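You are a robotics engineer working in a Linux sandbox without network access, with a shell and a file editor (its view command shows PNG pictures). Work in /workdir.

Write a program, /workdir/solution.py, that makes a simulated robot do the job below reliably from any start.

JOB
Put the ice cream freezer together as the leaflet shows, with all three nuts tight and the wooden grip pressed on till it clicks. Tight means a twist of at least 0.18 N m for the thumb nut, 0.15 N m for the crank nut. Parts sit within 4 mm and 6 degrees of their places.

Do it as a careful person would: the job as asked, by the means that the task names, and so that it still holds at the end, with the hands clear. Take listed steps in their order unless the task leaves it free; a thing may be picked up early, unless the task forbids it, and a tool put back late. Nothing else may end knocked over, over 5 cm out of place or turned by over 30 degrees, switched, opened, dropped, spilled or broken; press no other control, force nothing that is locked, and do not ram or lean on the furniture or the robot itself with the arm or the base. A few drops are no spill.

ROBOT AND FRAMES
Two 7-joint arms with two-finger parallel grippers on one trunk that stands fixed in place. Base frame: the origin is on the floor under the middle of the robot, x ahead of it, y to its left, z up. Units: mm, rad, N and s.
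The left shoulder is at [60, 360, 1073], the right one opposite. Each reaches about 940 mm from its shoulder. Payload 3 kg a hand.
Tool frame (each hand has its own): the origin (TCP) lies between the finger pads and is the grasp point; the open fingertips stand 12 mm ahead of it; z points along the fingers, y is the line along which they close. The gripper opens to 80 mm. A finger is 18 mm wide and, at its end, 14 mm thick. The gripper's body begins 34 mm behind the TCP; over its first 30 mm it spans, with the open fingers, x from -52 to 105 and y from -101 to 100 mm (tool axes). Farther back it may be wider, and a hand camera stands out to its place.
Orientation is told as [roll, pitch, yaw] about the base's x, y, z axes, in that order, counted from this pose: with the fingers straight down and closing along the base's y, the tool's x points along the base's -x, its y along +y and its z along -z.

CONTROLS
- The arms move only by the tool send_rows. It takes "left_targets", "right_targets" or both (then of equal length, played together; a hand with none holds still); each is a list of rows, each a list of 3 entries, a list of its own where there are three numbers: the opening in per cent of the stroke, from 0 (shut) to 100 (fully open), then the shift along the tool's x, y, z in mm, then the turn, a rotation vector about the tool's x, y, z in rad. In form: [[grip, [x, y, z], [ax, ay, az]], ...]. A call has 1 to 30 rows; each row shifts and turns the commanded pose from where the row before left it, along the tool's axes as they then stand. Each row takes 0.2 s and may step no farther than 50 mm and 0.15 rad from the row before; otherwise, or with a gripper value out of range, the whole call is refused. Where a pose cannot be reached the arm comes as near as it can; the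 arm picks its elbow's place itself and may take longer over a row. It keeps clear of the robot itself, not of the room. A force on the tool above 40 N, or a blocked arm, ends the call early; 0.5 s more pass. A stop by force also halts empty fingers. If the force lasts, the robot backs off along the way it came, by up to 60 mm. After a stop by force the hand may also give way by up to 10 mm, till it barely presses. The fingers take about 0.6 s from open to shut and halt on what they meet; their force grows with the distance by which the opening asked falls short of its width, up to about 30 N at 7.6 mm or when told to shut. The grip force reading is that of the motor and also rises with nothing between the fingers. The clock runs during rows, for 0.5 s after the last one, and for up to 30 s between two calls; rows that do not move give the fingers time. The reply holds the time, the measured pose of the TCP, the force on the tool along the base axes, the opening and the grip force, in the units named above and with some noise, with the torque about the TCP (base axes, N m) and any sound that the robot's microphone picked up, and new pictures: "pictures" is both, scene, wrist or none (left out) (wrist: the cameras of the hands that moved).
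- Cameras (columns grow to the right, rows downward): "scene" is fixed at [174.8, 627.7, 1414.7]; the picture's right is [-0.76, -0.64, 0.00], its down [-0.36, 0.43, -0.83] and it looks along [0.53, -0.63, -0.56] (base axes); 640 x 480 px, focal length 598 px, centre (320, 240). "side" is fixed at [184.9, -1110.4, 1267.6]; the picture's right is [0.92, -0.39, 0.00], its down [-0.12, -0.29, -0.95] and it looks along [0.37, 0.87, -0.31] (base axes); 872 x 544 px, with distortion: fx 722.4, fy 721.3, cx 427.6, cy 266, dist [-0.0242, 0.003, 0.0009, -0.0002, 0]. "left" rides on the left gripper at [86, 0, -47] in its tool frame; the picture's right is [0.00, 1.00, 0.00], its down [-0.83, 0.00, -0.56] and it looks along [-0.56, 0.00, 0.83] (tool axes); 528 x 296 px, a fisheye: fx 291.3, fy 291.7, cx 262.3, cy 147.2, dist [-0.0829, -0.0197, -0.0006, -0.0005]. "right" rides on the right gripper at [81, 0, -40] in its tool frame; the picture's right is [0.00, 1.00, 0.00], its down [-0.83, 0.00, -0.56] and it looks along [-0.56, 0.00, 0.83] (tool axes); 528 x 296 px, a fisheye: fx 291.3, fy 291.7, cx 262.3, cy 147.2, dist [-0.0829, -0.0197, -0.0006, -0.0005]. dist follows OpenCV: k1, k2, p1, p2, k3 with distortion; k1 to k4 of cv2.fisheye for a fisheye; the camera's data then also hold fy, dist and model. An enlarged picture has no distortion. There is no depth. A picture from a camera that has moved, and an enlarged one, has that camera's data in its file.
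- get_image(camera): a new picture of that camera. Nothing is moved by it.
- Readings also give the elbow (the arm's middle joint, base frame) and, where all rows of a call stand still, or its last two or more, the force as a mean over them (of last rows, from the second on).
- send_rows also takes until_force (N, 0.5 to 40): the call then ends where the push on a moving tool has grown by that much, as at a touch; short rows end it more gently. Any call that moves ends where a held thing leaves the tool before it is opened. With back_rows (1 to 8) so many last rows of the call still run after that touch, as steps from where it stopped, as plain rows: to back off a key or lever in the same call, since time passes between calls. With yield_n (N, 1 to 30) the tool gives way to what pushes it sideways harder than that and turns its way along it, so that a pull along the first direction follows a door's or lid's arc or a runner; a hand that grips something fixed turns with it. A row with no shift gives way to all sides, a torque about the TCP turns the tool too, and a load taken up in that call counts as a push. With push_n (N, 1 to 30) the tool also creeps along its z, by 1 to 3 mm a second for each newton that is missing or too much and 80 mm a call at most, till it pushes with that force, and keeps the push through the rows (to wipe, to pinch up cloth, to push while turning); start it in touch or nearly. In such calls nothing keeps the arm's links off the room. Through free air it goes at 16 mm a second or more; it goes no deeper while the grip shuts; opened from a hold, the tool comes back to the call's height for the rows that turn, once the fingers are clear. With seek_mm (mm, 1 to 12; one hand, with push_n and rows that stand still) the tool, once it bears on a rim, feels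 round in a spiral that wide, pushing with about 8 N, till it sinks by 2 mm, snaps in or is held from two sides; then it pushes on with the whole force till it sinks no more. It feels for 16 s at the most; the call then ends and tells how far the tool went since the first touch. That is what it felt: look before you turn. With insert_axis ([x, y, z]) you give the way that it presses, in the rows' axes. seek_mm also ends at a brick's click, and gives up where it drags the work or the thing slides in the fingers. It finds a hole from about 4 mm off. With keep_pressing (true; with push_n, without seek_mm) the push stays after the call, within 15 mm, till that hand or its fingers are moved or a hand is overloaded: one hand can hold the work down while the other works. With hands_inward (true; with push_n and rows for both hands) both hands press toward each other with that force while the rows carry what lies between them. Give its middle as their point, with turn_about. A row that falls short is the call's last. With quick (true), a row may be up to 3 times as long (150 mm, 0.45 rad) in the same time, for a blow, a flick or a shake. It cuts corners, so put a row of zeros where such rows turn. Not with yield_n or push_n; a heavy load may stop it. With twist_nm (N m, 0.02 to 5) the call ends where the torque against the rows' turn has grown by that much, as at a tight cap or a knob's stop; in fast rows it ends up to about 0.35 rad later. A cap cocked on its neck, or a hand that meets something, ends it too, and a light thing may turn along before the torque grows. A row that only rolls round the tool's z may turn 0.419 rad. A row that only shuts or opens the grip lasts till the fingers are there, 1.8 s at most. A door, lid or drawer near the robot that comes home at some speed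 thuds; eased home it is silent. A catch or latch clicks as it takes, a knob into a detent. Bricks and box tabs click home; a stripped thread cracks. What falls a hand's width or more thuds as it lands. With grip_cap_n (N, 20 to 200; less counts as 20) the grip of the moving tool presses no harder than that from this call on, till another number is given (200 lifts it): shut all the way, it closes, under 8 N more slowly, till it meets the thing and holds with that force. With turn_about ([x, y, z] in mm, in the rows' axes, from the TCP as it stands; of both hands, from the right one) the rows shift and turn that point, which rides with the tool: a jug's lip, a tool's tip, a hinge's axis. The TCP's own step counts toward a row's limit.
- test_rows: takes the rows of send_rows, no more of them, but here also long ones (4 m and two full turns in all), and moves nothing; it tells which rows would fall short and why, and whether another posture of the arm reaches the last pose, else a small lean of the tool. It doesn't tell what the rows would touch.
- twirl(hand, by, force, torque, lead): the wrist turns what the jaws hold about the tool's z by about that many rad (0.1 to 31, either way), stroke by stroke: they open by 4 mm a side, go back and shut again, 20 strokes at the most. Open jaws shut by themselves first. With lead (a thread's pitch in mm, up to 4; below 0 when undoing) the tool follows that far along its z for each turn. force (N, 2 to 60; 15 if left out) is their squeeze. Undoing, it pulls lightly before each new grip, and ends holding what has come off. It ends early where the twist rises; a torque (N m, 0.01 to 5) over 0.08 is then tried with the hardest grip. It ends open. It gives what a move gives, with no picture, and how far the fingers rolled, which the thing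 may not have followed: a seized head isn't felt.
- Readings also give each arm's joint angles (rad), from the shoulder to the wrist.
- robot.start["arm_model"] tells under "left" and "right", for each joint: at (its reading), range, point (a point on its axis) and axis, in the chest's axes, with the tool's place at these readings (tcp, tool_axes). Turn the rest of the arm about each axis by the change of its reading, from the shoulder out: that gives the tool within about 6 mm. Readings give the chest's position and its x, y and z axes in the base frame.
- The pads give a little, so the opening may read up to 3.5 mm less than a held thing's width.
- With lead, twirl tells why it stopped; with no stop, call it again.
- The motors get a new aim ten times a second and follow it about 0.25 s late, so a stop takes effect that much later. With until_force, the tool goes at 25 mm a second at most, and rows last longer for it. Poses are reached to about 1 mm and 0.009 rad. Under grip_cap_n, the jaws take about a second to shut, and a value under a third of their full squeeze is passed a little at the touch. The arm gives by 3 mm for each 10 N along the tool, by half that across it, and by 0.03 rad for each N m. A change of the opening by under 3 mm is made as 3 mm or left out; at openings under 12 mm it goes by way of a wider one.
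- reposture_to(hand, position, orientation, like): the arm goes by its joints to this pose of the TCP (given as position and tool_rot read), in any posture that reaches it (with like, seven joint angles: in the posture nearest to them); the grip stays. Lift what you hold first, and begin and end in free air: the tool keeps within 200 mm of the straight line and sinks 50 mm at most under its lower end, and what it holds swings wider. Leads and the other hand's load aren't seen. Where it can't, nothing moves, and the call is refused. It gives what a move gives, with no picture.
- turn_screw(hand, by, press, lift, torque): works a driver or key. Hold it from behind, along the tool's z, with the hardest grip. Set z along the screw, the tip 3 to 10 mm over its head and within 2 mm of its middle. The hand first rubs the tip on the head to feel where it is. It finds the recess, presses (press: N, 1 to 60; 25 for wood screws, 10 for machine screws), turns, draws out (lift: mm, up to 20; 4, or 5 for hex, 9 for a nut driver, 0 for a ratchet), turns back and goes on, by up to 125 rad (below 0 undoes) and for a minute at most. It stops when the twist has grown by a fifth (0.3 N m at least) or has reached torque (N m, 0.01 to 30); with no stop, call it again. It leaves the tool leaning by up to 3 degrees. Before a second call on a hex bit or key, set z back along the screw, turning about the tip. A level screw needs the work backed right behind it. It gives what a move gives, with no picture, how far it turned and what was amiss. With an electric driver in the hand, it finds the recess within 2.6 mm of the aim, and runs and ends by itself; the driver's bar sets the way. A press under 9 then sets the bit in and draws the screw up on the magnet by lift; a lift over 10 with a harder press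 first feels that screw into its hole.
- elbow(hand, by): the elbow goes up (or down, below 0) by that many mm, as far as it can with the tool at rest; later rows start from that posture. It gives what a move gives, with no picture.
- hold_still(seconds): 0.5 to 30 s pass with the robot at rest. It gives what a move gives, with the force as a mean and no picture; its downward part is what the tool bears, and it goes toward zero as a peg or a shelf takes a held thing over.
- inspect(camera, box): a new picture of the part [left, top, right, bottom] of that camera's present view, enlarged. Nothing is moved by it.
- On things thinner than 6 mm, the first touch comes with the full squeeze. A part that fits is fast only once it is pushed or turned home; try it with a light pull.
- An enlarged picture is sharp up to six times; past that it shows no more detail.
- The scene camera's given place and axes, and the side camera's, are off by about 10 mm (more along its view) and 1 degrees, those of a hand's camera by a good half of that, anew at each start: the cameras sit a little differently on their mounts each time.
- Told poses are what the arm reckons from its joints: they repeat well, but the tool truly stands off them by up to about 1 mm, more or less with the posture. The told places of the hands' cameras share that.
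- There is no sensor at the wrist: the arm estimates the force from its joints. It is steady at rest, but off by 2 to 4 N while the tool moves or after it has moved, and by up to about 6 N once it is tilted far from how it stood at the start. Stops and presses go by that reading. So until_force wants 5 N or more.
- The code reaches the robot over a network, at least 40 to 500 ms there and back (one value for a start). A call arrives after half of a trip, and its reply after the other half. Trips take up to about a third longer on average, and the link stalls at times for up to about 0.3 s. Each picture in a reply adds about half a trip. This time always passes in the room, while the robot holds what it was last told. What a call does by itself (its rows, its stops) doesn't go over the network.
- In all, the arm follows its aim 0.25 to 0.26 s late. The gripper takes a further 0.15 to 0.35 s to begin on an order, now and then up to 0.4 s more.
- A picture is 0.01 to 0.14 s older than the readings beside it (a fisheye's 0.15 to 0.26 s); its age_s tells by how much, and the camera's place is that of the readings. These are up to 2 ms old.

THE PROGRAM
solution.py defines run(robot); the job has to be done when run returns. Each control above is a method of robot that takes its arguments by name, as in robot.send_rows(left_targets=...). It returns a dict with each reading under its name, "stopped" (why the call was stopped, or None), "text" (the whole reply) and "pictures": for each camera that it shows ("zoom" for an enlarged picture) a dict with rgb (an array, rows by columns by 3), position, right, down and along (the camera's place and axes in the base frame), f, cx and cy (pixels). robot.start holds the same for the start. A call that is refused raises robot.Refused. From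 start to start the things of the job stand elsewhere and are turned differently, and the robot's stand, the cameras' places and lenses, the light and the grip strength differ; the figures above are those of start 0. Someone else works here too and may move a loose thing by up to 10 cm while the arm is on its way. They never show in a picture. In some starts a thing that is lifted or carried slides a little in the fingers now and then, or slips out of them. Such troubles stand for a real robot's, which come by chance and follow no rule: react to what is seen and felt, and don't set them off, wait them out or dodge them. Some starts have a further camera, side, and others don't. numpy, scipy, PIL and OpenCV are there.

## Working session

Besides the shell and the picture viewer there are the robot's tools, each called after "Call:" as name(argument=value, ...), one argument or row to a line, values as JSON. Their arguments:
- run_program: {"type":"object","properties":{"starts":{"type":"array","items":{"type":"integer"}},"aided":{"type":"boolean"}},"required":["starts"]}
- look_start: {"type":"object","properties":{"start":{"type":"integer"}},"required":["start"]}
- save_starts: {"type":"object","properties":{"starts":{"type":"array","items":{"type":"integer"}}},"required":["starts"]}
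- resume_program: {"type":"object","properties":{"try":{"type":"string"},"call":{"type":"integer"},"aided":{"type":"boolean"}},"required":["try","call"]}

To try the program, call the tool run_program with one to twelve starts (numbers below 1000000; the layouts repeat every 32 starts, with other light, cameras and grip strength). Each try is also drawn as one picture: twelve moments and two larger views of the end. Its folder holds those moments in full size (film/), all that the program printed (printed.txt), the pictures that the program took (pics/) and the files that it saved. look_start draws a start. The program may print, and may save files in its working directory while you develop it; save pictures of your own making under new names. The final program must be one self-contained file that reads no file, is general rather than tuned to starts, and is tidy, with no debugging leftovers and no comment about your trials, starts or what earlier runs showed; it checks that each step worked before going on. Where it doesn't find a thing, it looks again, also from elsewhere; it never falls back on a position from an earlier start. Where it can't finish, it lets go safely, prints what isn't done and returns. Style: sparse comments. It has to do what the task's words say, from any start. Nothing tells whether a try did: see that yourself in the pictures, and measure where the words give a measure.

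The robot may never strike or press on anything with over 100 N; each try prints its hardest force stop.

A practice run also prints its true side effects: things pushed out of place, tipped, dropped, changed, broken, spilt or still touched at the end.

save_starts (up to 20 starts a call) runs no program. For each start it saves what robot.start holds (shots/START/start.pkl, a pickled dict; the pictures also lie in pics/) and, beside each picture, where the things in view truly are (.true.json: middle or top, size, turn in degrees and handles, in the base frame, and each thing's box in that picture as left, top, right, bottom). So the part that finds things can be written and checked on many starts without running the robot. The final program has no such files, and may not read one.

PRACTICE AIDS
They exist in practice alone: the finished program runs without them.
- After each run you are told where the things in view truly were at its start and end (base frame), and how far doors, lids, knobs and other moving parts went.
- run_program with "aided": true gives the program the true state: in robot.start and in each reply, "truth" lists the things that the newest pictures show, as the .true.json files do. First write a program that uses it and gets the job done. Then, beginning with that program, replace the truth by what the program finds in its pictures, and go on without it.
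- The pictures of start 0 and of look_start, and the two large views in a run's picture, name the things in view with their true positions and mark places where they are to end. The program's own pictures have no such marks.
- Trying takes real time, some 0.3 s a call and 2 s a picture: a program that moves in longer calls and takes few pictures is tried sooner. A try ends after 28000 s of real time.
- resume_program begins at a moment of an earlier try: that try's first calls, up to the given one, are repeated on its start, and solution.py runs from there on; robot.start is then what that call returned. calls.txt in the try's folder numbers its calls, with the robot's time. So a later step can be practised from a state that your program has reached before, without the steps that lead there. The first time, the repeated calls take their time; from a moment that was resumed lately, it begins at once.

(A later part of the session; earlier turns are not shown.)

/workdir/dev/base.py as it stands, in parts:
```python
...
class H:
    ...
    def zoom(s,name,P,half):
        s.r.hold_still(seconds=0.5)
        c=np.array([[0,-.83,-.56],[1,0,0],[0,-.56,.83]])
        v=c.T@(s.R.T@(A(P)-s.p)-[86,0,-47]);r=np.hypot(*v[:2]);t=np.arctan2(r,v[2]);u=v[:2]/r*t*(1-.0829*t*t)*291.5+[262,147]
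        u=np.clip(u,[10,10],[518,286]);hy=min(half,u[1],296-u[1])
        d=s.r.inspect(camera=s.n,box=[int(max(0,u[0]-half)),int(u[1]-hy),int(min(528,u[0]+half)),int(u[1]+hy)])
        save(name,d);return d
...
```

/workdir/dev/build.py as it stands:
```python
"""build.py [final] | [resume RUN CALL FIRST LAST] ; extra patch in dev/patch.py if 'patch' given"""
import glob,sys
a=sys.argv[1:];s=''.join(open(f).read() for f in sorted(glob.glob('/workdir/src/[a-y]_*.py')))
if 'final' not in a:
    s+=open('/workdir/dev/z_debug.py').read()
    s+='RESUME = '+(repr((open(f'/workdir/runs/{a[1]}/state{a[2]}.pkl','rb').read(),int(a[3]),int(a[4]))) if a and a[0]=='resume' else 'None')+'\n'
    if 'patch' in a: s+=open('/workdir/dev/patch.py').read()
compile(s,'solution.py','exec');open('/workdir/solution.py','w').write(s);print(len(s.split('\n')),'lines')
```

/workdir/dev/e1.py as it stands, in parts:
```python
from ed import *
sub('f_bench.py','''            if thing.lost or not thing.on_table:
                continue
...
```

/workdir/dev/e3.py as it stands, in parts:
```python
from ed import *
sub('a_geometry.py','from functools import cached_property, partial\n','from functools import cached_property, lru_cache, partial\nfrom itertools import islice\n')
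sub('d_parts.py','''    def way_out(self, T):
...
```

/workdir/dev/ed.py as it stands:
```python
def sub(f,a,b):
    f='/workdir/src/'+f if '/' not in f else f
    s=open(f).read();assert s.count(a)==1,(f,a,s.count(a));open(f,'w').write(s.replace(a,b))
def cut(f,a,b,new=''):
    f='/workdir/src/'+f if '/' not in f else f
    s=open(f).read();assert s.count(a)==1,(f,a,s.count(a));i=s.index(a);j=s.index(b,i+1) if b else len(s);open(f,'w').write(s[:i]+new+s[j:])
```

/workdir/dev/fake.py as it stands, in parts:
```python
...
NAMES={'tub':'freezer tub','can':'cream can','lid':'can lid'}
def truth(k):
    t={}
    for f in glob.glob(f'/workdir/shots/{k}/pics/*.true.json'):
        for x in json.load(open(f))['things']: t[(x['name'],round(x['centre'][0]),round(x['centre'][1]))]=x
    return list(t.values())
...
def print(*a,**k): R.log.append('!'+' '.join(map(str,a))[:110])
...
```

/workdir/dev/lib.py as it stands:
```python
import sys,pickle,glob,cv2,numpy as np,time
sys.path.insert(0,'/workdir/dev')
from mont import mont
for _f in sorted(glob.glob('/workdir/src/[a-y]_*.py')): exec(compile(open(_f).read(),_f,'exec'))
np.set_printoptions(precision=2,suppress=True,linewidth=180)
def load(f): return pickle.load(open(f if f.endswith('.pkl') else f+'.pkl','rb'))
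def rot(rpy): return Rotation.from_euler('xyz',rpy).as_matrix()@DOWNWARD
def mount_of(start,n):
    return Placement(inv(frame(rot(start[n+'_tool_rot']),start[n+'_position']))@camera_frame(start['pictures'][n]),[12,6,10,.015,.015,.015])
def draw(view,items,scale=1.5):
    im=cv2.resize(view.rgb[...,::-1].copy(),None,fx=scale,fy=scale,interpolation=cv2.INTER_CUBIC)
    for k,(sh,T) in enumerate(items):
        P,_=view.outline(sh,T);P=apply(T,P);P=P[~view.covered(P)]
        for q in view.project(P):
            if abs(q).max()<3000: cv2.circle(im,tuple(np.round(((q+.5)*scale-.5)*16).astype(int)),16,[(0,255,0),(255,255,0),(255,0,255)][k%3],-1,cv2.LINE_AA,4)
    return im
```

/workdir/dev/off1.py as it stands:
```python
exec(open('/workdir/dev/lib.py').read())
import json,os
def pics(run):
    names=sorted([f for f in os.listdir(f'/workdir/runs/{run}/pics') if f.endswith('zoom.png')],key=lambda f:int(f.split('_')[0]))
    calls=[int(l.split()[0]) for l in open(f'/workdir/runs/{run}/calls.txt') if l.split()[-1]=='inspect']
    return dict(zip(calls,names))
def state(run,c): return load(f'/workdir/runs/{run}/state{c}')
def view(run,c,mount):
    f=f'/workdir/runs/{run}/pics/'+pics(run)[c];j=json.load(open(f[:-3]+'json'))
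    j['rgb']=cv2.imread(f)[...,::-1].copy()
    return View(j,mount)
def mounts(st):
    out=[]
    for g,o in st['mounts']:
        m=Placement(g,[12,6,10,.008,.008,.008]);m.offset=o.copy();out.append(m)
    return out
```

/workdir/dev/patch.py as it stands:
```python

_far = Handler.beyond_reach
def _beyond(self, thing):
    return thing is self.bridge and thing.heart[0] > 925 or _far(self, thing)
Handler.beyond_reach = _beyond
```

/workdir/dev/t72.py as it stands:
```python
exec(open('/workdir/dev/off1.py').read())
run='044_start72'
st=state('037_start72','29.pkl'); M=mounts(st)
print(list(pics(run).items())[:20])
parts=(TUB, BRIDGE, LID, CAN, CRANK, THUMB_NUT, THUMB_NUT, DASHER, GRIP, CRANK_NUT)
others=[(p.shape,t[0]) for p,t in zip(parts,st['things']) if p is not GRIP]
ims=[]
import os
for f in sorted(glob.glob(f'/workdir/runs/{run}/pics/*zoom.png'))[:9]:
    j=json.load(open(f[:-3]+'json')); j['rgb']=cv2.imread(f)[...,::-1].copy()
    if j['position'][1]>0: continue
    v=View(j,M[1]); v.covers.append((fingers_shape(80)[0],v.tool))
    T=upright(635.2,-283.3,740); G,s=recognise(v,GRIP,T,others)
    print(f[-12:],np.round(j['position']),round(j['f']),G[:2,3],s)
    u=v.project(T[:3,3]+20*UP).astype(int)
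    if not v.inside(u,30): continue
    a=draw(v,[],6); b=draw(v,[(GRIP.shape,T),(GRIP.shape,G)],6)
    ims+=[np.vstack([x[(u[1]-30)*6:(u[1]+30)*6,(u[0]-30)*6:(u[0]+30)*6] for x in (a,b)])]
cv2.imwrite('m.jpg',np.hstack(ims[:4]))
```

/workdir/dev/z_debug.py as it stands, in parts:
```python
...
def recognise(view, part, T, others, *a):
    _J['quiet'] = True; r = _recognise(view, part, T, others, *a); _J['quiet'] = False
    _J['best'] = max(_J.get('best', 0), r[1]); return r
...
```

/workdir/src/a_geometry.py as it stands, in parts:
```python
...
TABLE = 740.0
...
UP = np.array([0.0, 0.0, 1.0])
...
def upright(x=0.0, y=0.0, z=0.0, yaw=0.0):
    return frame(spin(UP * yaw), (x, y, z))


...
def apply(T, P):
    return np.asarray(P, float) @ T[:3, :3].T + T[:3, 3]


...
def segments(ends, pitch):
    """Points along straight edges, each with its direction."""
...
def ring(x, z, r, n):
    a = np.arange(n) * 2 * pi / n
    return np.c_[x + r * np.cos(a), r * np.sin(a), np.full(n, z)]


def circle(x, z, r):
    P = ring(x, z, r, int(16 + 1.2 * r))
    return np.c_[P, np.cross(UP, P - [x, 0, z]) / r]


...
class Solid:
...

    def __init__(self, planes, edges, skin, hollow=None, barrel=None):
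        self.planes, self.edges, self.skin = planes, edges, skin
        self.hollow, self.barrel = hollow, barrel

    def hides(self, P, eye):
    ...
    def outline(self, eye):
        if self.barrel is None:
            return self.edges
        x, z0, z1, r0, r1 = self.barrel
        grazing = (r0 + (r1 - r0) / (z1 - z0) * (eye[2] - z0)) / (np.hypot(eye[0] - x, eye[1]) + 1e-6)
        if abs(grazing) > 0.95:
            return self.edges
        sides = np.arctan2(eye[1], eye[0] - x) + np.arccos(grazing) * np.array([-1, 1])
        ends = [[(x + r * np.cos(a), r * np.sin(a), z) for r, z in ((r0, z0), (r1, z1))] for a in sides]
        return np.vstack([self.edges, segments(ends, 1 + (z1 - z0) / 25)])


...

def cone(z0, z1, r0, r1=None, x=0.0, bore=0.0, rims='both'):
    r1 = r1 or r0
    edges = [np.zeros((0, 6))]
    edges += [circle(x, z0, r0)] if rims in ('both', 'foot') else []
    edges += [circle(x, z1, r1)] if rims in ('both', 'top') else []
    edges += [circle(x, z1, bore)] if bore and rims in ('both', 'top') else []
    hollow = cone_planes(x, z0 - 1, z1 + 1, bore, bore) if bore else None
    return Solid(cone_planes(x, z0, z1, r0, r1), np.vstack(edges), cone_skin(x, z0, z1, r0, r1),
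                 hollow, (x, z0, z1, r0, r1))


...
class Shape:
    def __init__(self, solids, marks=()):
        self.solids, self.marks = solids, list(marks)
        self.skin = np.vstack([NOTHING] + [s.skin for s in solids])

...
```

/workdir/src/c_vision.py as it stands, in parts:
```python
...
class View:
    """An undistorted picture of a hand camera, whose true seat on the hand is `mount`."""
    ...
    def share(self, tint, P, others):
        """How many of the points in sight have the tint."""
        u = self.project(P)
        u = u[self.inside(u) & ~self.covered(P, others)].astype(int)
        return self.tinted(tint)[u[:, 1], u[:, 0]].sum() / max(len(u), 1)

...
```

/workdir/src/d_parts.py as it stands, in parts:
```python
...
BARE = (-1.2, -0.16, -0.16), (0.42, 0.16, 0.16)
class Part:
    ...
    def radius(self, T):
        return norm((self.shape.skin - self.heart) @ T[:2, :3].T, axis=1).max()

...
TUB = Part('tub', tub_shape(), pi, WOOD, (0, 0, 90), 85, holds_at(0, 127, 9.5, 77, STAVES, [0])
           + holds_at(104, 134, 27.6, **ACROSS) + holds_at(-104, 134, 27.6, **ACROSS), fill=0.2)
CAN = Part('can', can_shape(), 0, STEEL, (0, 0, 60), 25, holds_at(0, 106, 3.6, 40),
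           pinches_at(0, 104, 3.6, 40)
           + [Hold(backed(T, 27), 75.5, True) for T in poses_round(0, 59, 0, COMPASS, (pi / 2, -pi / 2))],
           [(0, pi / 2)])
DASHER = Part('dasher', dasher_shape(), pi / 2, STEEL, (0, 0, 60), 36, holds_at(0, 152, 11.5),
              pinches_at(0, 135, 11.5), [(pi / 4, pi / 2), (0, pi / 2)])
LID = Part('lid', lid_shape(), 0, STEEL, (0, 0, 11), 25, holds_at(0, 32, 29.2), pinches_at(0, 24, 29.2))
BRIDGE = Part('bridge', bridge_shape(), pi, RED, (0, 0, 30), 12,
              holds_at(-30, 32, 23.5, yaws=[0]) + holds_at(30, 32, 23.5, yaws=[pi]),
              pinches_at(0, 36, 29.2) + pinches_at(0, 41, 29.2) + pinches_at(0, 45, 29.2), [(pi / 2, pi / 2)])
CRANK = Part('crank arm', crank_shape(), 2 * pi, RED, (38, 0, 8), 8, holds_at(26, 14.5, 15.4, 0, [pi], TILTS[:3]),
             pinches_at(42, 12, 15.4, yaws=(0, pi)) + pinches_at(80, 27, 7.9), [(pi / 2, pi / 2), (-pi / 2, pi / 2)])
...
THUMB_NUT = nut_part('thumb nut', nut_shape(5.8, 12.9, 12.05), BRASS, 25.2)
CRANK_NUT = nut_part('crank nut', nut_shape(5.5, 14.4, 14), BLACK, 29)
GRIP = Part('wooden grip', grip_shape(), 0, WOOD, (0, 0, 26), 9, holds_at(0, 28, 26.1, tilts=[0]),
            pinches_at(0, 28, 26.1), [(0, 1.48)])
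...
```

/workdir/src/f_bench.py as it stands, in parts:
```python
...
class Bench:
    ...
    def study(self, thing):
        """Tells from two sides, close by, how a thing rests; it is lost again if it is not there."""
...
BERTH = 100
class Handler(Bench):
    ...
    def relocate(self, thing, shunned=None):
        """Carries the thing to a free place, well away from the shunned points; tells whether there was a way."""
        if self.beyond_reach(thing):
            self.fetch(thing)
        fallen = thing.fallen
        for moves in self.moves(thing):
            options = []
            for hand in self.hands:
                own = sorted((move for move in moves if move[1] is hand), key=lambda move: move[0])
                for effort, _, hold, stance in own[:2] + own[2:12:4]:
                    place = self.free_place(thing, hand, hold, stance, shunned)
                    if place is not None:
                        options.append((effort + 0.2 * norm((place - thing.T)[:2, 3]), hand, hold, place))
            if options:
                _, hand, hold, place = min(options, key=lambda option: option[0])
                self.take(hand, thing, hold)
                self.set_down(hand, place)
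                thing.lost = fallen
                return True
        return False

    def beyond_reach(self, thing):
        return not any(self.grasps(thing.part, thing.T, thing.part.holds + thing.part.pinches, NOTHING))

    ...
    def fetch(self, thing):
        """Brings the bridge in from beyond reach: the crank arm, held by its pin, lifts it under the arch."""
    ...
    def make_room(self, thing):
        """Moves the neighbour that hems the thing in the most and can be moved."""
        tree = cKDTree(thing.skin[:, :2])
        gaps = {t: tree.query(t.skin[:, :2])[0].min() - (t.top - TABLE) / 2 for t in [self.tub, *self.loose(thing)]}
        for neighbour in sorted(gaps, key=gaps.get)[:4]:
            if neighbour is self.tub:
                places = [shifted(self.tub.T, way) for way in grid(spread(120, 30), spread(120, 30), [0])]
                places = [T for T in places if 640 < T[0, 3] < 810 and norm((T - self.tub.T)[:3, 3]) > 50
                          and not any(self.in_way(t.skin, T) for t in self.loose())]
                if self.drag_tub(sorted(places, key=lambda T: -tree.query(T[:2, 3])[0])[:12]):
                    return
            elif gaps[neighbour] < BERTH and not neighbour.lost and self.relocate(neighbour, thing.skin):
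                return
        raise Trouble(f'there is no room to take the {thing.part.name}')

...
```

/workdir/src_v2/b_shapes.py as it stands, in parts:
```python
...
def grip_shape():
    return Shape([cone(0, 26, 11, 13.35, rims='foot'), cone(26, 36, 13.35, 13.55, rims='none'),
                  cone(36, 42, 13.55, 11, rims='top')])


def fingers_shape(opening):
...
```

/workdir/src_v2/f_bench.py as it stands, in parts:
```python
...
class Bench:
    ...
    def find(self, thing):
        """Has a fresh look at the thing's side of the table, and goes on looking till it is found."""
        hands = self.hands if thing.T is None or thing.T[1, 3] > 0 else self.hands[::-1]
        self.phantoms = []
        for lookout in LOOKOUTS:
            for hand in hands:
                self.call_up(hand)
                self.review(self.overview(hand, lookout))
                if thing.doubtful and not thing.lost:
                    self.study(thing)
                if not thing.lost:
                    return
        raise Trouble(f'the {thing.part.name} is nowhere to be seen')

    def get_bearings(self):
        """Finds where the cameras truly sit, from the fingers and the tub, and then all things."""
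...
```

View /workdir/dev/m.jpg

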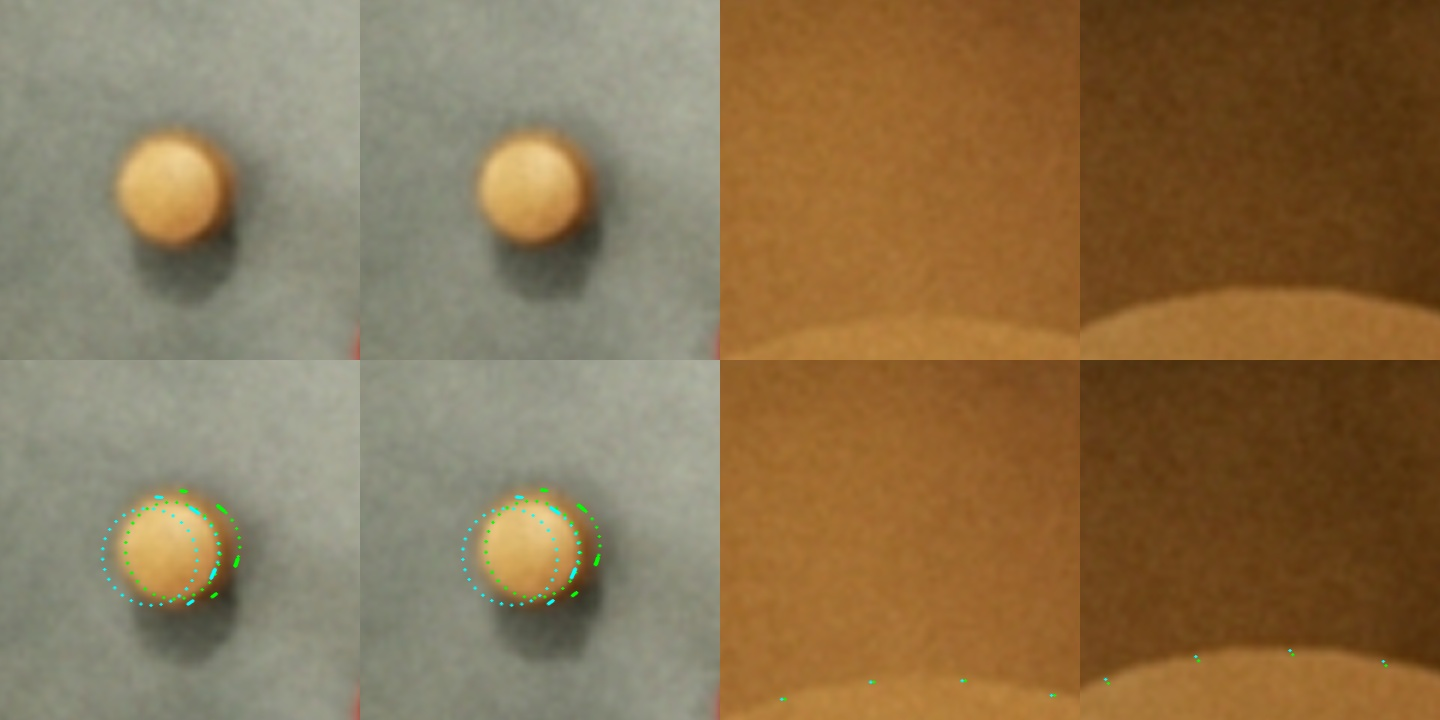

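```bash
cd /workdir/dev; python3 - <<'E'
from ed import *
sub('b_shapes.py','''    return Shape([cone(0, 26, 11, 13.35, rims='foot'), cone(26, 36, 13.35, 13.55, rims='none'),
                  cone(36, 42, 13.55, 11, rims='top')])''','''    return Shape([cone(0, 26, 11, 13.35, rims='foot'), cone(26, 36, 13.35, 13.55, rims='far'),
                  cone(36, 42, 13.55, 11, rims='top')])''')
sub('a_geometry.py','''    def __init__(self, planes, edges, skin, hollow=None, barrel=None):
        self.planes, self.edges, self.skin = planes, edges, skin
        self.hollow, self.barrel = hollow, barrel
''','''    def __init__(self, planes, edges, skin, hollow=None, barrel=None, rounded=False):
        self.planes, self.edges, self.skin = planes, edges, skin
        self.hollow, self.barrel, self.rounded = hollow, barrel, rounded
''')
sub('a_geometry.py','''        if abs(grazing) > 0.95:
            return self.edges
''','''        edges = self.edges
        if self.rounded:
            brim = circle(x, z1, r1)
            edges = np.vstack([edges, brim[np.sum((eye - brim[:, :3]) * np.cross(brim[:, 3:], UP), axis=1) < 0]])
        if abs(grazing) > 0.95:
            return edges
''')
sub('a_geometry.py','''return np.vstack([self.edges, segments(ends, 1 + (z1 - z0) / 25)])''','''return np.vstack([edges, segments(ends, 1 + (z1 - z0) / 25)])''')
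sub('a_geometry.py','''                 hollow, (x, z0, z1, r0, r1))''','''                 hollow, (x, z0, z1, r0, r1), rims == 'far')''')
sub('a_geometry.py','''def cone(z0, z1, r0, r1=None, x=0.0, bore=0.0, rims='both'):
''','''def cone(z0, z1, r0, r1=None, x=0.0, bore=0.0, rims='both'):
    """`rims` names the rims that show as edges; a rounded top shows only on the 'far' side."""
''')
E
cat > marg.py <<'E'
exec(open('/workdir/dev/fake.py').read().split("class Fake")[0]); exec(open('/workdir/dev/off1.py').read())
from multiprocessing import Pool
parts=(TUB, BRIDGE, LID, CAN, CRANK, THUMB_NUT, THUMB_NUT, DASHER, GRIP, CRANK_NUT)
def one(run):
    cv2.setNumThreads(1)
    sts=sorted(int(f.split('state')[1][:-4]) for f in glob.glob(f'/workdir/runs/{run}/state*.pkl'))
    if len(sts)<2: return ''
    M=mounts(state(run,f'{sts[1]}.pkl')); ts=truth(int(run.split('start')[1])%32); placed=[]
    for p in parts:
        x=[x for x in ts if x['name']==NAMES.get(p.name,p.name)][0]; ts.remove(x)
        T=upright(*x['centre'][:2],TABLE,np.radians(x['yaw'])); placed.append(T@upright(-39) if p is CRANK else T)
    vs=[]
    for f in sorted(glob.glob(f'/workdir/runs/{run}/pics/*zoom.png'))[:8]:
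        j=json.load(open(f[:-3]+'json'))
        if j['f']<280 and j['position'][2]>1140:
            j['rgb']=cv2.imread(f)[...,::-1].copy(); v=View(j,M[int(j['position'][1]<0)]); v.covers.append((fingers_shape(80)[0],v.tool)); vs.append(v)
    out=run[4:].ljust(8)
    for k,p in enumerate(parts):
        if k==0: continue
        others=[(q.shape,T) for i,(q,T) in enumerate(zip(parts,placed)) if i!=k]; T=placed[k]
        v=vs[int(T[1,3]<0)]
        G,s=recognise(v,p,T,others)
        body = apply(G, p.heart + 0.85 * (p.shape.skin - p.heart)); around = ring(0, 0, p.radius(G) + 9, 40) + [*apply(G, p.heart)[:2], TABLE]
        out+=f"|{p.name[:2]}{p.name[-2:]} {s*100:3.0f} t{v.share(p.tint,body,others)*100:3.0f} b{v.share(BARE,around,[*others,(p.shape,G)])*100:3.0f} e{norm((G-T)[:2,3]):2.0f}"
    return out
runs=[os.path.basename(r) for r in sorted(glob.glob('/workdir/runs/029*')+glob.glob('/workdir/runs/03[067]*'))]
with Pool(4) as P:
    for o in P.imap(one,runs): print(o,flush=True)
E
nproc; python3 t72.py; timeout 550 python3 marg.py
```

```text
2
[(1, '038_zoom.png'), (2, '044_zoom.png'), (7, '054_zoom.png'), (8, '059_zoom.png'), (11, '063_zoom.png'), (12, '067_zoom.png'), (16, '071_zoom.png'), (20, '075_zoom.png'), (25, '079_zoom.png'), (29, '083_zoom.png'), (34, '092_zoom.png'), (42, '097_zoom.png'), (46, '101_zoom.png'), (49, '104_zoom.png'), (52, '108_zoom.png'), (55, '112_zoom.png'), (58, '122_zoom.png'), (61, '127_zoom.png'), (64, '131_zoom.png'), (72, '134_zoom.png')]
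038_zoom.png [ 727.  -36. 1102.] 493 [ 635.2 -283.3] 0.0
044_zoom.png [ 616. -230. 1155.] 266 [ 635.24 -283.92] 0.9090909090909091
059_zoom.png [ 617. -230. 1154.] 266 [ 635.36 -283.9 ] 0.8363636363636363
063_zoom.png [ 759. -156.  965.] 1750 [ 635.2 -283.3] 0.0
067_zoom.png [ 831. -290.  877.] 1748 [ 635.2 -283.3] 0.0
071_zoom.png [ 587. -386.  916.] 1113 [ 635.24 -283.39] 1.0
075_zoom.png [ 540. -237.  916.] 1114 [ 635.03 -283.28] 1.0
079_zoom.png [ 616. -229. 1154.] 266 [ 635.27 -284.03] 0.7818181818181819












start19 |brge  86 t 90 b100 e 2|liid  88 t100 b100 e 0|caan  88 t100 b100 e 2|crrm  92 t 81 b100 e 0|thut  97 t 90 b100 e 1|thut  94 t 85 b100 e 1|daer  87 t 85 b100 e 0|woip  84 t 99 b100 e 1|crut  91 t100 b100 e 1
start21 |brge  94 t 90 b100 e 1|liid  88 t100 b100 e 3|caan  83 t100 b100 e 3|crrm  94 t 86 b100 e 1|thut  94 t 93 b100 e 0|thut  94 t 93 b100 e 1|daer  91 t 90 b 97 e 1|woip  89 t100 b 90 e 1|crut  91 t 95 b100 e 1
start27 |brge  95 t 88 b100 e 2|liid  89 t 99 b 95 e 3|caan  87 t100 b100 e 2|crrm  95 t 78 b100 e 1|thut  97 t 88 b100 e 0|thut  95 t 90 b100 e 1|daer  89 t 86 b 97 e 0|woip  94 t 98 b100 e 1|crut 100 t 99 b100 e 0
start32 |brge  92 t 91 b100 e 3|liid  84 t 99 b100 e 3|caan  94 t100 b100 e 3|crrm  94 t 81 b100 e 2|thut  94 t 98 b100 e 1|thut 100 t100 b100 e 1|daer  89 t 92 b 97 e 2|woip  88 t100 b 97 e 2|crut  90 t100 b100 e 2
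start33 |brge  89 t 90 b 97 e 2|liid  90 t100 b 98 e 3|caan  92 t100 b100 e 2|crrm  89 t 81 b100 e 2|thut  93 t 98 b100 e 1|thut  98 t 97 b100 e 2|daer  84 t 85 b100 e 2|woip  95 t 99 b 97 e 1|crut  90 t100 b100 e 1
start35 |brge  92 t 90 b100 e 1|liid  92 t 99 b 82 e 2|caan  91 t 98 b100 e 2|crrm  96 t 79 b100 e 2|thut  98 t 98 b100 e 1|thut  90 t100 b100 e 1|daer  87 t 87 b 97 e 1|woip  86 t 99 b 95 e 1|crut  97 t100 b100 e 1
start36 |brge  88 t 89 b100 e 0|liid  86 t100 b100 e 0|caan  90 t100 b100 e 1|crrm  88 t 82 b100 e 1|thut  97 t 90 b100 e 1|thut  91 t 97 b100 e 1|daer  85 t 87 b100 e 1|woip  88 t100 b 97 e 0|crut  96 t100 b100 e 1
start37 |brge  86 t 89 b100 e 2|liid  77 t100 b100 e 2|caan  70 t 97 b100 e 3|crrm  88 t 78 b100 e 3|thut  94 t100 b100 e 3|thut  86 t 97 b100 e 3|daer  83 t 94 b 97 e 1|woip  85 t 99 b100 e 3|crut  75 t 68 b100 e 3
start40 |brge  90 t 90 b100 e 0|liid  91 t 99 b 95 e 2|caan  92 t100 b100 e 1|crrm  96 t 80 b100 e 1|thut  92 t 94 b100 e 1|thut 100 t 96 b100 e 1|daer  94 t100 b 97 e 1|woip  89 t 81 b100 e 1|crut  95 t100 b100 e 2
start42 |brge  87 t 90 b100 e 2|liid  87 t100 b100 e 3|caan  87 t 99 b100 e 3|crrm  90 t 82 b100 e 1|thut  91 t 86 b100 e 1|thut 100 t 83 b100 e 1|daer  85 t 84 b 97 e 2|woip  90 t100 b 97 e 1|crut  96 t100 b100 e 1
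start43 |brge  88 t 90 b 97 e 1|liid  85 t100 b100 e 2|caan  89 t100 b100 e 3|crrm  87 t 80 b100 e 1|thut  88 t 99 b100 e 1|thut 100 t 87 b100 e 1|daer  82 t 88 b100 e 1|woip  87 t 99 b100 e 2|crut  87 t 99 b100 e 1
start45 |brge  91 t 90 b100 e 2|liid  87 t100 b 92 e 1|caan  94 t100 b100 e 2|crrm  94 t 82 b100 e 1|thut  92 t 97 b100 e 2|thut 100 t 96 b100 e 2|daer  84 t 95 b100 e 1|woip  89 t 97 b 97 e 2|crut 100 t100 b100 e 1
start46 |brge  93 t 89 b100 e 2|liid  83 t100 b100 e 1|caan  80 t100 b100 e 1|crrm  95 t 85 b100 e 2|thut 100 t 97 b100 e 1|thut  92 t100 b100 e 2|daer  75 t 93 b 95 e 2|woip  83 t 99 b100 e 2|crut  90 t100 b100 e 2
start51 |brge  90 t 91 b100 e 1|liid  86 t100 b100 e 2|caan  87 t100 b100 e 1|crrm  92 t 86 b100 e 2|thut  94 t 94 b100 e 1|thut 100 t 88 b100 e 2|daer  89 t 84 b100 e 1|woip  80 t100 b100 e 0|crut  93 t100 b100 e 1
start69 |brge  92 t 90 b100 e 3|liid  87 t 99 b 95 e 2|caan  83 t 98 b100 e 1|crrm  87 t 80 b100 e 3|thut  95 t100 b100 e 2|thut  94 t 83 b100 e 2|daer  87 t 92 b100 e 2|woip  86 t100 b 97 e 2|crut  79 t 80 b100 e 2
start77 |brge  90 t 89 b100 e 1|liid  90 t 99 b 98 e 2|caan  98 t100 b100 e 1|crrm  94 t 80 b100 e 1|thut  90 t 95 b100 e 1|thut 100 t 93 b100 e 1|daer  93 t 96 b100 e 1|woip  83 t 92 b100 e 1|crut  98 t100 b100 e 1
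start46 |brge  94 t 89 b100 e 3|liid  82 t100 b100 e 1|caan  68 t100 b100 e 2|crrm  96 t 83 b100 e 2|thut 100 t 93 b100 e 1|thut  93 t100 b100 e 2|daer  74 t 92 b 92 e 1|woip  96 t100 b100 e 2|crut  93 t100 b100 e 2
start64 |brge  92 t 91 b100 e 2|liid  87 t100 b100 e 1|caan  95 t100 b100 e 0|crrm  94 t 83 b100 e 2|thut  94 t 99 b100 e 1|thut 100 t 97 b100 e 1|daer  89 t 86 b100 e 1|woip  86 t100 b 97 e 1|crut  93 t100 b100 e 1
start65 |brge  83 t 91 b 97 e 2|liid  90 t 99 b 98 e 3|caan  96 t100 b100 e 2|crrm  86 t 80 b100 e 1|thut  89 t 97 b100 e 2|thut  85 t 90 b100 e 2|daer  86 t 85 b100 e 2|woip  92 t100 b100 e 2|crut  87 t100 b100 e 1
start66 |brge  91 t 90 b100 e 3|liid  88 t 99 b100 e 2|caan  91 t100 b100 e 2|crrm  93 t 83 b100 e 3|thut  95 t 95 b100 e 2|thut  96 t 97 b100 e 2|daer  83 t 91 b100 e 1|woip  88 t 99 b100 e 1|crut  97 t100 b100 e 1
start67 |brge  86 t 89 b100 e 2|liid  86 t100 b100 e 1|caan  90 t100 b100 e 2|crrm  95 t 76 b100 e 2|thut  95 t 92 b100 e 1|thut  90 t 95 b100 e 1|daer  85 t 89 b 97 e 1|woip  89 t100 b100 e 1|crut 100 t 99 b100 e 1
start68 |brge  86 t 89 b 94 e 1|liid  87 t100 b100 e 1|caan  87 t 98 b100 e 3|crrm  89 t 82 b100 e 0|thut  97 t 88 b100 e 1|thut  95 t 92 b100 e 1|daer  91 t 84 b100 e 2|woip  90 t100 b 97 e 1|crut  90 t100 b100 e 1
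start72 |brge  87 t 90 b100 e 3|liid  91 t 98 b 80 e 1|caan  88 t100 b100 e 2|crrm  95 t 79 b100 e 1|thut  91 t 98 b100 e 2|thut 100 t 76 b100 e 1|daer  96 t100 b 97 e 1|woip  78 t 94 b100 e 1|crut 100 t100 b100 e 1
start78 |brge  87 t 90 b100 e 1|liid  87 t100 b100 e 1|caan  90 t100 b100 e 2|crrm  93 t 85 b100 e 1|thut  95 t 92 b100 e 1|thut  91 t 95 b100 e 0|daer  80 t 90 b 97 e 2|woip  80 t100 b 94 e 0|crut  99 t100 b100 e 1
start79 |brge  79 t 91 b100 e 2|liid  82 t100 b100 e 4|caan  79 t100 b100 e 3|crrm  82 t 78 b100 e 2|thut  89 t 94 b100 e 1|thut  89 t 99 b100 e 1|daer  82 t 90 b 79 e 1|woip  89 t 98 b100 e 1|crut  93 t100 b100 e 1
start83 |brge  90 t 90 b100 e 3|liid  85 t100 b100 e 2|caan  78 t100 b100 e 2|crrm  92 t 82 b100 e 2|thut  98 t 93 b100 e 2|thut 100 t 97 b100 e 2|daer  82 t 87 b100 e 1|woip  81 t 99 b100 e 2|crut  89 t100 b100 e 2
start88 |brge  93 t 87 b 92 e 2|liid  84 t 99 b100 e 2|caan  76 t100 b100 e 1|crrm  95 t 74 b100 e 2|thut  94 t 91 b100 e 1|thut  94 t 92 b100 e 1|daer  77 t 96 b100 e 1|woip  91 t 99 b100 e 1|crut  93 t 98 b100 e 2
start91 |brge  96 t 87 b 97 e 1|liid  88 t 99 b100 e 3|caan  88 t100 b100 e 2|crrm  96 t 79 b100 e 1|thut 100 t 97 b100 e 1|thut  98 t 97 b100 e 1|daer  87 t 88 b 97 e 2|woip  95 t 91 b 97 e 1|crut  94 t100 b100 e 1
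```

```bash
cd /workdir/dev; python3 - <<'E'
from ed import *
sub('f_bench.py','''        if self.beyond_reach(thing):
            self.fetch(thing)
        fallen''','''        if thing.doubtful and not thing.lost:
            self.study(thing)
        if thing.lost:
            return False
        if self.beyond_reach(thing):
            self.fetch(thing)
        fallen''')
sub('f_bench.py','''< BERTH and not neighbour.lost and self.relocate''','''< BERTH and self.relocate''')
E
python3 build.py resume 037_start72 29 1 2 patch
```

```text
1876 lines
```

Call:
resume_program(
  try="037_start72",
  call=29,
)

```text
start 72: the program ran to its end; ended at 461 s after 195 calls; force stops 0; side effects: none; picture: runs/045_start72/film.png
truly, at the start (base frame, mm): freezer tub middle [787.0, 17.0, 820.0], turned -102.0 degrees; cream can middle [851.0, 235.0, 799.0], turned -101.0 degrees; dasher middle [618.0, 235.0, 831.0], turned -79.0 degrees; can lid middle [818.0, 403.0, 754.0], turned -70.0 degrees; bridge middle [944.0, -265.0, 761.0], turned -53.0 degrees; crank arm middle [694.0, -192.0, 759.0], turned -116.0 degrees; thumb nut middle [581.0, -85.0, 748.0], turned -5.0 degrees; thumb nut middle [577.0, -206.0, 748.0], turned 34.0 degrees; crank nut middle [701.0, -290.0, 748.0], turned -1.0 degrees; wooden grip middle [635.0, -283.0, 762.0], turned -23.0 degrees
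truly, at the end (base frame, mm): freezer tub middle [690.0, 10.0, 820.0], turned -85.0 degrees; cream can middle [851.0, 235.0, 799.0], turned -101.0 degrees; dasher middle [618.0, 235.0, 831.0], turned -79.0 degrees; can lid middle [818.0, 403.0, 754.0], turned -70.0 degrees; bridge middle [790.0, -300.0, 761.0], turned -109.0 degrees; crank arm middle [696.0, -236.0, 759.0], turned 155.0 degrees; thumb nut middle [595.0, -164.0, 748.0], turned 29.0 degrees; thumb nut middle [577.0, -206.0, 748.0], turned 34.0 degrees; crank nut middle [700.0, -449.0, 748.0], turned 0.0 degrees; wooden grip middle [610.0, -479.0, 762.0], turned -23.0 degrees
While drawing the tub within reach: the wooden grip seems to be out of reach.
While drawing the tub within reach: there was no way to fetch the bridge.
```

```bash
cd /workdir; cut -c1-200 runs/045_start72/log.txt | sed -n '14,$p'
```

```text
129 c28   fit8 wooden grip agree 0.36 shift [-0.28  0.34  0.  ] turn [-0.   0.  -1.5]
129 c28 studied wooden grip [635.3 -283.6 739.9 y-5.4 l0.0]
138 c31 fetch [945.8 -266.5 740.2 y-52.8 l0.0]
143 c34 take right crank arm [712.2 -157.3 739.9 y-116.1 l0.0] tool [700.8 -180.6 754.4 y63.9 l0.0]
152 c37   fit9 crank arm agree 0.96 shift [-0.89 -0.08  1.1 ] turn [ 0.05 -0.02  0.27]
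155 c40   fit10 crank arm agree 0.96 shift [ 0.07 -0.09 -0.25] turn [ 0.07 -0.02 -0.03]
162 c45   feel free [700.0 -180.5 756.6 y64.4 l0.1] off [0.11 0.29 1.28] F [ 0.8 -1.   1.4] o 31.2
163 c47   held 15.2 [-0.4  1.1  0.5] [0.3 -0.1 0.0 y0.2 l0.0]
170 c49   feel TOUCH [756.3 -230.0 755.0 y-26.4 l0.3] off [0.21 0.43 6.52] F [-1.8 -0.3  2.5] o 15.2
172 c51 set down [779.1 -241.7 740.0 y153.9 l0.0]
172 c51 !!! While drawing the tub within reach: there was no way to fetch the bridge.
185 c59   tub at [786.5 18.2 740.5 y-101.5 l0.0]
196 c63 fetch [945.2 -266.4 740.2 y-52.8 l0.0]
196 c63 take right wooden grip [635.1 -284.0 739.8 y-5.4 l0.0] tool [635.1 -284.0 767.8 y39.6 l0.0]
205 c66   fit11 wooden grip agree 0.99 shift [-0.21  0.45  0.63] turn [ 0.03 -0.02 -0.  ]
207 c69   fit12 wooden grip agree 0.99 shift [ 0.03 -0.06  0.04] turn [ 0.04 -0.03  0.  ]
210 c71   feel free [635.2 -283.8 767.9 y39.8 l0.3] off [ 0.25 -0.18 -0.6 ] F [0.7 0.2 0. ] o 42.1
214 c75   held 25.7 [-0.1  1.4 -0.6] [0.2 0.0 0.4 y-0.2 l0.3]
218 c77   feel TOUCH [609.5 -479.5 768.1 y39.8 l0.4] off [-0.32  0.64  6.5 ] F [0.4 0.6 2.1] o 25.7
221 c79 set down [610.0 -480.0 740.0 y-5.4 l0.0]
221 c79 take right crank nut [702.0 -289.9 740.0 y0.0 l0.0] tool [702.0 -289.9 755.0 y45.0 l0.0]
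227 c82   fit13 crank nut agree 0.95 shift [-0.89 -0.09  0.96] turn [ 0.01  0.   -0.  ]
229 c85   fit14 crank nut agree 0.95 shift [ 0.14  0.04 -0.29] turn [ 0.03 -0.01 -0.  ]
232 c87   feel free [700.7 -290.2 755.6 y44.7 l0.4] off [-0.55 -0.23 -0.05] F [1.6 0.6 1.5] o 45.6
234 c89   held 28.5 [0.8 0.4 1.7] [-0.3 -0.2 -0.1 y-0.2 l0.2]
238 c91   feel TOUCH [700.4 -449.5 755.4 y45.4 l0.2] off [0.14 0.24 6.35] F [-2.  -0.4 -0.7] o 28.5
240 c93 set down [700.0 -450.0 740.0 y0.0 l0.0]
240 c93 take right crank arm [780.5 -242.4 740.0 y153.5 l0.0] tool [708.9 -206.7 771.0 y-26.5 l22.9]
248 c96   fit15 crank arm agree 0.97 shift [-1.25  0.92  0.82] turn [-0.04 -0.07 -0.09]
251 c99   fit16 crank arm agree 1.00 shift [ 0.22 -0.06 -0.21] turn [-0.07 -0.15  0.  ]
255 c102   feel free [707.2 -205.4 771.0 y-26.7 l23.3] off [-0.61  0.32 -0.41] F [-1.7 -2.5  1.1] o 23.8
259 c107   held 7.4 [0.  1.4 1.1] [-0.4 -0.4 0.8 y0.0 l0.6]
265 c109   feel free [866.1 -274.5 776.9 y6.4 l23.0] off [ 0.8   0.4  -0.39] F [-1.4 -0.8 -0.8] o 7.4
276 c113   feel TOUCH [658.3 -218.7 770.9 y-26.6 l23.3] off [0.11 0.3  6.61] F [-0.4  1.4 -0.7] o 7.4
278 c115 set down [730.0 -255.0 740.0 y153.4 l0.0]
284 c118 search bridge [902.5 -270.4 740.0 y-48.4 l0.0] 0.81
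305 c124   fit17 bridge agree 0.86 shift [-1.45  0.8   0.14] turn [ -0.    -0.02 -48.45]
305 c124   fit18 bridge agree 0.86 shift [-0.   -0.01  0.15] turn [ 0.   -0.01 -0.  ]
305 c124   fit19 bridge agree 0.40 shift [13.65 13.55 -1.  ] turn [-0.01  0.   41.35]
305 c124   fit20 bridge agree 0.41 shift [-0.23 -0.33 -0.61] turn [-0.01  0.   -0.17]
305 c124 studied bridge [901.1 -269.6 740.1 y-48.5 l0.0]
305 c124 fetched [901.1 -269.6 740.1 y-48.5 l0.0]
305 c124 take right bridge [901.1 -269.6 740.1 y-48.5 l0.0] tool [899.6 -270.0 790.9 y11.5 l15.0]
334 c127   fit21 bridge agree 0.96 shift [-0.19  0.14  0.45] turn [ 0.02 -0.04  0.  ]
337 c130   fit22 bridge agree 0.91 shift [-0.02 -0.07 -0.37] turn [ 0.01 -0.04  0.02]
342 c135   feel free [899.2 -269.8 791.3 y11.5 l15.2] off [-0.13  0.1   0.27] F [-1.1  1.6  0.6] o 44.9
347 c140   held 29.2 [-0.5  0.3  0.1] [-0.2 -0.1 -1.1 y0.1 l0.2]
352 c142   feel TOUCH [789.7 -298.9 791.8 y-48.9 l14.8] off [0.49 0.21 5.93] F [-1.  -0.8  2.7] o 29.2
354 c144 set down [790.0 -300.0 740.0 y-108.5 l0.0]
361 c147 take right thumb nut [582.1 -85.6 739.9 y0.0 l0.0] tool [582.1 -85.6 754.9 y75.0 l0.0]
386 c150   fit23 thumb nut agree 0.96 shift [-0.83 -0.12  0.74] turn [ 0.01  0.   -0.  ]
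389 c153   fit24 thumb nut agree 0.98 shift [ 0.08  0.19 -0.46] turn [ 0.02  0.   -0.  ]
394 c158   feel free [581.0 -86.0 755.4 y74.8 l0.2] off [-0.37 -0.46  0.18] F [-1.  -1.   1.6] o 41.0
398 c163   held 25.0 [-1.5  0.5  1. ] [-0.0 -0.1 -0.4 y-0.2 l0.1]
402 c165   feel TOUCH [594.3 -164.3 755.1 y105.2 l0.2] off [-0.67  0.6   5.72] F [-0.1 -0.1  0. ] o 25.0
404 c167 set down [595.0 -165.0 740.0 y30.0 l0.0]
416 c171   tub at [786.5 18.0 740.5 y-101.5 l0.1]
416 c171 take left tub [786.5 18.0 740.5 y-101.5 l0.1] tool [709.5 18.2 867.4 y-90.2 l0.1]
425 c174   fit25 tub agree 0.85 shift [-0.2   0.34  0.19] turn [-0.02  0.    0.24]
428 c177   fit26 tub agree 0.84 shift [ 0.02 -0.07 -0.08] turn [-0.04 -0.02 -0.01]
435 c182   feel free [710.0 18.1 867.8 y-90.3 l0.1] off [ 0.74 -0.11  0.28] F [ 0.4 -0.9  0.3] o 25.4
439 c187   held 10.5 [-1.5 -0.5  1.8] [0.0 -1.7 -1.2 y0.1 l0.8]
451 c193 search tub [689.7 10.0 739.9 y-84.5 l0.0] 0.85
451 c193   tub at [689.7 10.0 739.9 y-84.5 l0.0]
451 c193 dragged True site [690.0 10.0 740.0 y-84.4 l0.0] tub [689.7 10.0 739.9 y-84.5 l0.0]
461 c194 END
```

```bash
cd /workdir/dev; python3 build.py final; python3 - <<'E'
import ast,re,collections
s=open('/workdir/solution.py').read(); t=ast.parse(s)
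words=collections.Counter(re.findall(r'[A-Za-z_]\w*',s))
names=set()
for n in ast.walk(t):
    if isinstance(n,(ast.FunctionDef,ast.ClassDef)): names.add(n.name)
    if isinstance(n,ast.Name) and isinstance(n.ctx,ast.Store): names.add(n.id)
    if isinstance(n,ast.Attribute) and isinstance(n.ctx,ast.Store): names.add(n.attr)
    if isinstance(n,ast.arg): names.add(n.arg)
    if isinstance(n,ast.alias): names.add(n.name)
print('once:',[n for n in names if words[n]<2])
for f in ast.walk(t):
    if isinstance(f,ast.FunctionDef):
        loads={n.id for n in ast.walk(f) if isinstance(n,ast.Name) and isinstance(n.ctx,ast.Load)}
        st={n.id for n in ast.walk(f) if isinstance(n,ast.Name) and isinstance(n.ctx,ast.Store)}|{a.arg for a in f.args.args}
        u=st-loads-{'_','self'}
        if u: print(f.name,u)
print([i for i,l in enumerate(s.split('\n'),1) if len(l)>120])
E
grep -n "#" ../solution.py; (timeout 560 python3 fake.py 0 32 4 drop move > /tmp/f1.txt 2>&1 &) ; timeout 560 python3 fake.py 2 32 4 drop move; sleep 20; cat /tmp/f1.txt
```

```text
1775 lines
once: ['run']
[]
24:# ---------------------------------------------------------------- geometry
243:# ---------------------------------------------------------------- shapes, in mm from the middle of the foot
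317:# ---------------------------------------------------------------- vision
576:# ---------------------------------------------------------------- parts
578:# Least and greatest brightness, redness and yellowness.
703:# ---------------------------------------------------------------- hands
939:# ---------------------------------------------------------------- keeping track of the things
1164:# ---------------------------------------------------------------- taking and moving things
1460:# ---------------------------------------------------------------- the leaflet's steps
1554:            # It may have slipped onto its seat.
1577:            # The crank turns freely under it.
2 66s rows 3731 carry 451 r:thumb nut(15) up102 d130 lean0 tilt15; r:thumb nut up12 d25; r:crank nut(15) up42 d172 lean0 tilt15; l:tub; DROP bridge lean90 d127 at [822.  20.]; l:tub[ear]; l:tub[ear]; r:bridge(30) up87 d367 lean90 tilt30; l:tub[ear]; r:bridge(15) up67 d30 lean15 tilt60 
6 55s rows 2913 carry 369 l:thumb nut up12 d78; l:tub; DROP wooden grip lean0 d200 at [ 719. -178.] 
10 34s rows 3056 carry 335 r:bridge(22) up72 d178 lean0 tilt22; l:tub; DROP wooden grip lean85 d195 at [832. -99.]; !While mounting the wooden grip: the wooden grip seems to be out of reach.; !While mounting the wooden grip: the wooden grip seems to be out of reach.; !While mounting the wooden grip: the wooden grip seems to be out of reach.; !While mounting the wooden grip: the wooden grip seems to be out of reach.; !While mounting the wooden grip: the wooden grip seems to be out of reach.; !While mounting the wooden grip: the wooden grip seems to be out of reach.; !While mounting the wooden grip: the wooden grip seems to be out of reach.; !Not done: mounting the wooden grip, pressing the wooden grip on, setting the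 crank as shown 
14 79s rows 3716 carry 43 r:bridge(45) up12 d159 lean0 tilt45; r:crank nut(22) up102 d150 lean0 tilt23; l:tub; DROP can lean90 d146 at [723. 105.]; l:tub; l:dasher up57 d287; l:tub; l:tub; !While mounting the can: the can cannot be moved.; l:tub; l:tub; l:tub; l:tub; !While mounting the can: the can cannot be moved.; l:tub; l:tub; l:tub; l:tub; !While mounting the can: the can cannot be moved.; l:tub; l:tub; l:tub; l:tub; !While mounting the can: the can cannot be moved.; l:tub; l:tub; l:tub; l:tub; !While mounting the can: the can cannot be moved.; l:tub; l:tub; l:tub; l:tub; !While mounting the can: the can cannot be moved.; l:tub; l:tub; l:tub; l:tub; !While mounting the can: the can cannot be moved.; !Not done: mounting the can, mounting the dasher, mounting the lid, mounting the bridge, mounting the thumb nut 
18 33s rows 3041 carry 370 r:crank arm up12 d73; r:thumb nut up12 d114; l:tub; DROP crank arm lean0 d159 at [829. -59.]; r:crank arm(15) up12 d149 lean0 tilt15 
22 38s rows 3137 carry 401 r:bridge(30) up72 d185 lean0 tilt30; r:crank arm up87 d247; l:thumb nut up12 d155; l:tub; DROP crank arm lean0 d218 at [ 754. -171.]; r:crank arm up12 d31 lean0 tilt0 
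26 50s rows 3394 carry 393 r:bridge(15) up12 d94 lean0 tilt15; r:crank arm up42 d153 lean0 tilt0; r:thumb nut up42 d166; l:tub; DROP crank nut lean0 d120 at [715. -71.]; l:tub[ear]; r:crank nut up12 d104; l:tub[ear] {'mounting the crank nut: hand-bridge': 2}
30 45s rows 3253 carry 427 r:thumb nut(15) up27 d82 lean0 tilt15; r:thumb nut up12 d28; r:tub; DROP dasher lean90 d282 at [928. 263.]; l:dasher up12 d103 lean90 tilt0; l:dasher(22) up120 d81 lean8 tilt60 
0 206s rows 3330 carry 321 l:tub; DROP thumb nut lean180 d285 at [ 709. -274.]; r:thumb nut up12 d62 lean180 tilt0; r:thumb nut up12 d15 lean180 tilt0; r:thumb nut up12 d15 lean180 tilt0; r:thumb nut(8) up12 d15 lean180 tilt8; r:thumb nut(8) up12 d15 lean180 tilt8 {'mounting the thumb nut: hand-dasher': 1}
4 37s rows 3377 carry 384 l:thumb nut up12 d52; r:thumb nut up12 d69; l:tub; DROP crank arm lean0 d114 at [790.  -9.]; l:tub[ear]; l:crank arm up72 d286 lean0 tilt0; l:tub[ear] {'mounting the can: reach stretch': 1, 'mounting the crank arm: hand-bridge': 2}
8 39s rows 3145 carry 438 r:bridge(38) up27 d158 lean0 tilt38; r:crank arm up72 d218; r:thumb nut up12 d96; l:tub; DROP crank arm lean0 d141 at [ 567. -130.]; r:crank arm(15) up12 d106 lean0 tilt15 
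12 47s rows 3296 carry 379 r:crank arm up72 d217; r:thumb nut up27 d107; l:tub; DROP thumb nut lean0 d95 at [ 666. -105.]; l:tub[ear]; r:thumb nut up12 d109; l:tub[ear] {'mounting the thumb nut: hand-bridge': 2}
```

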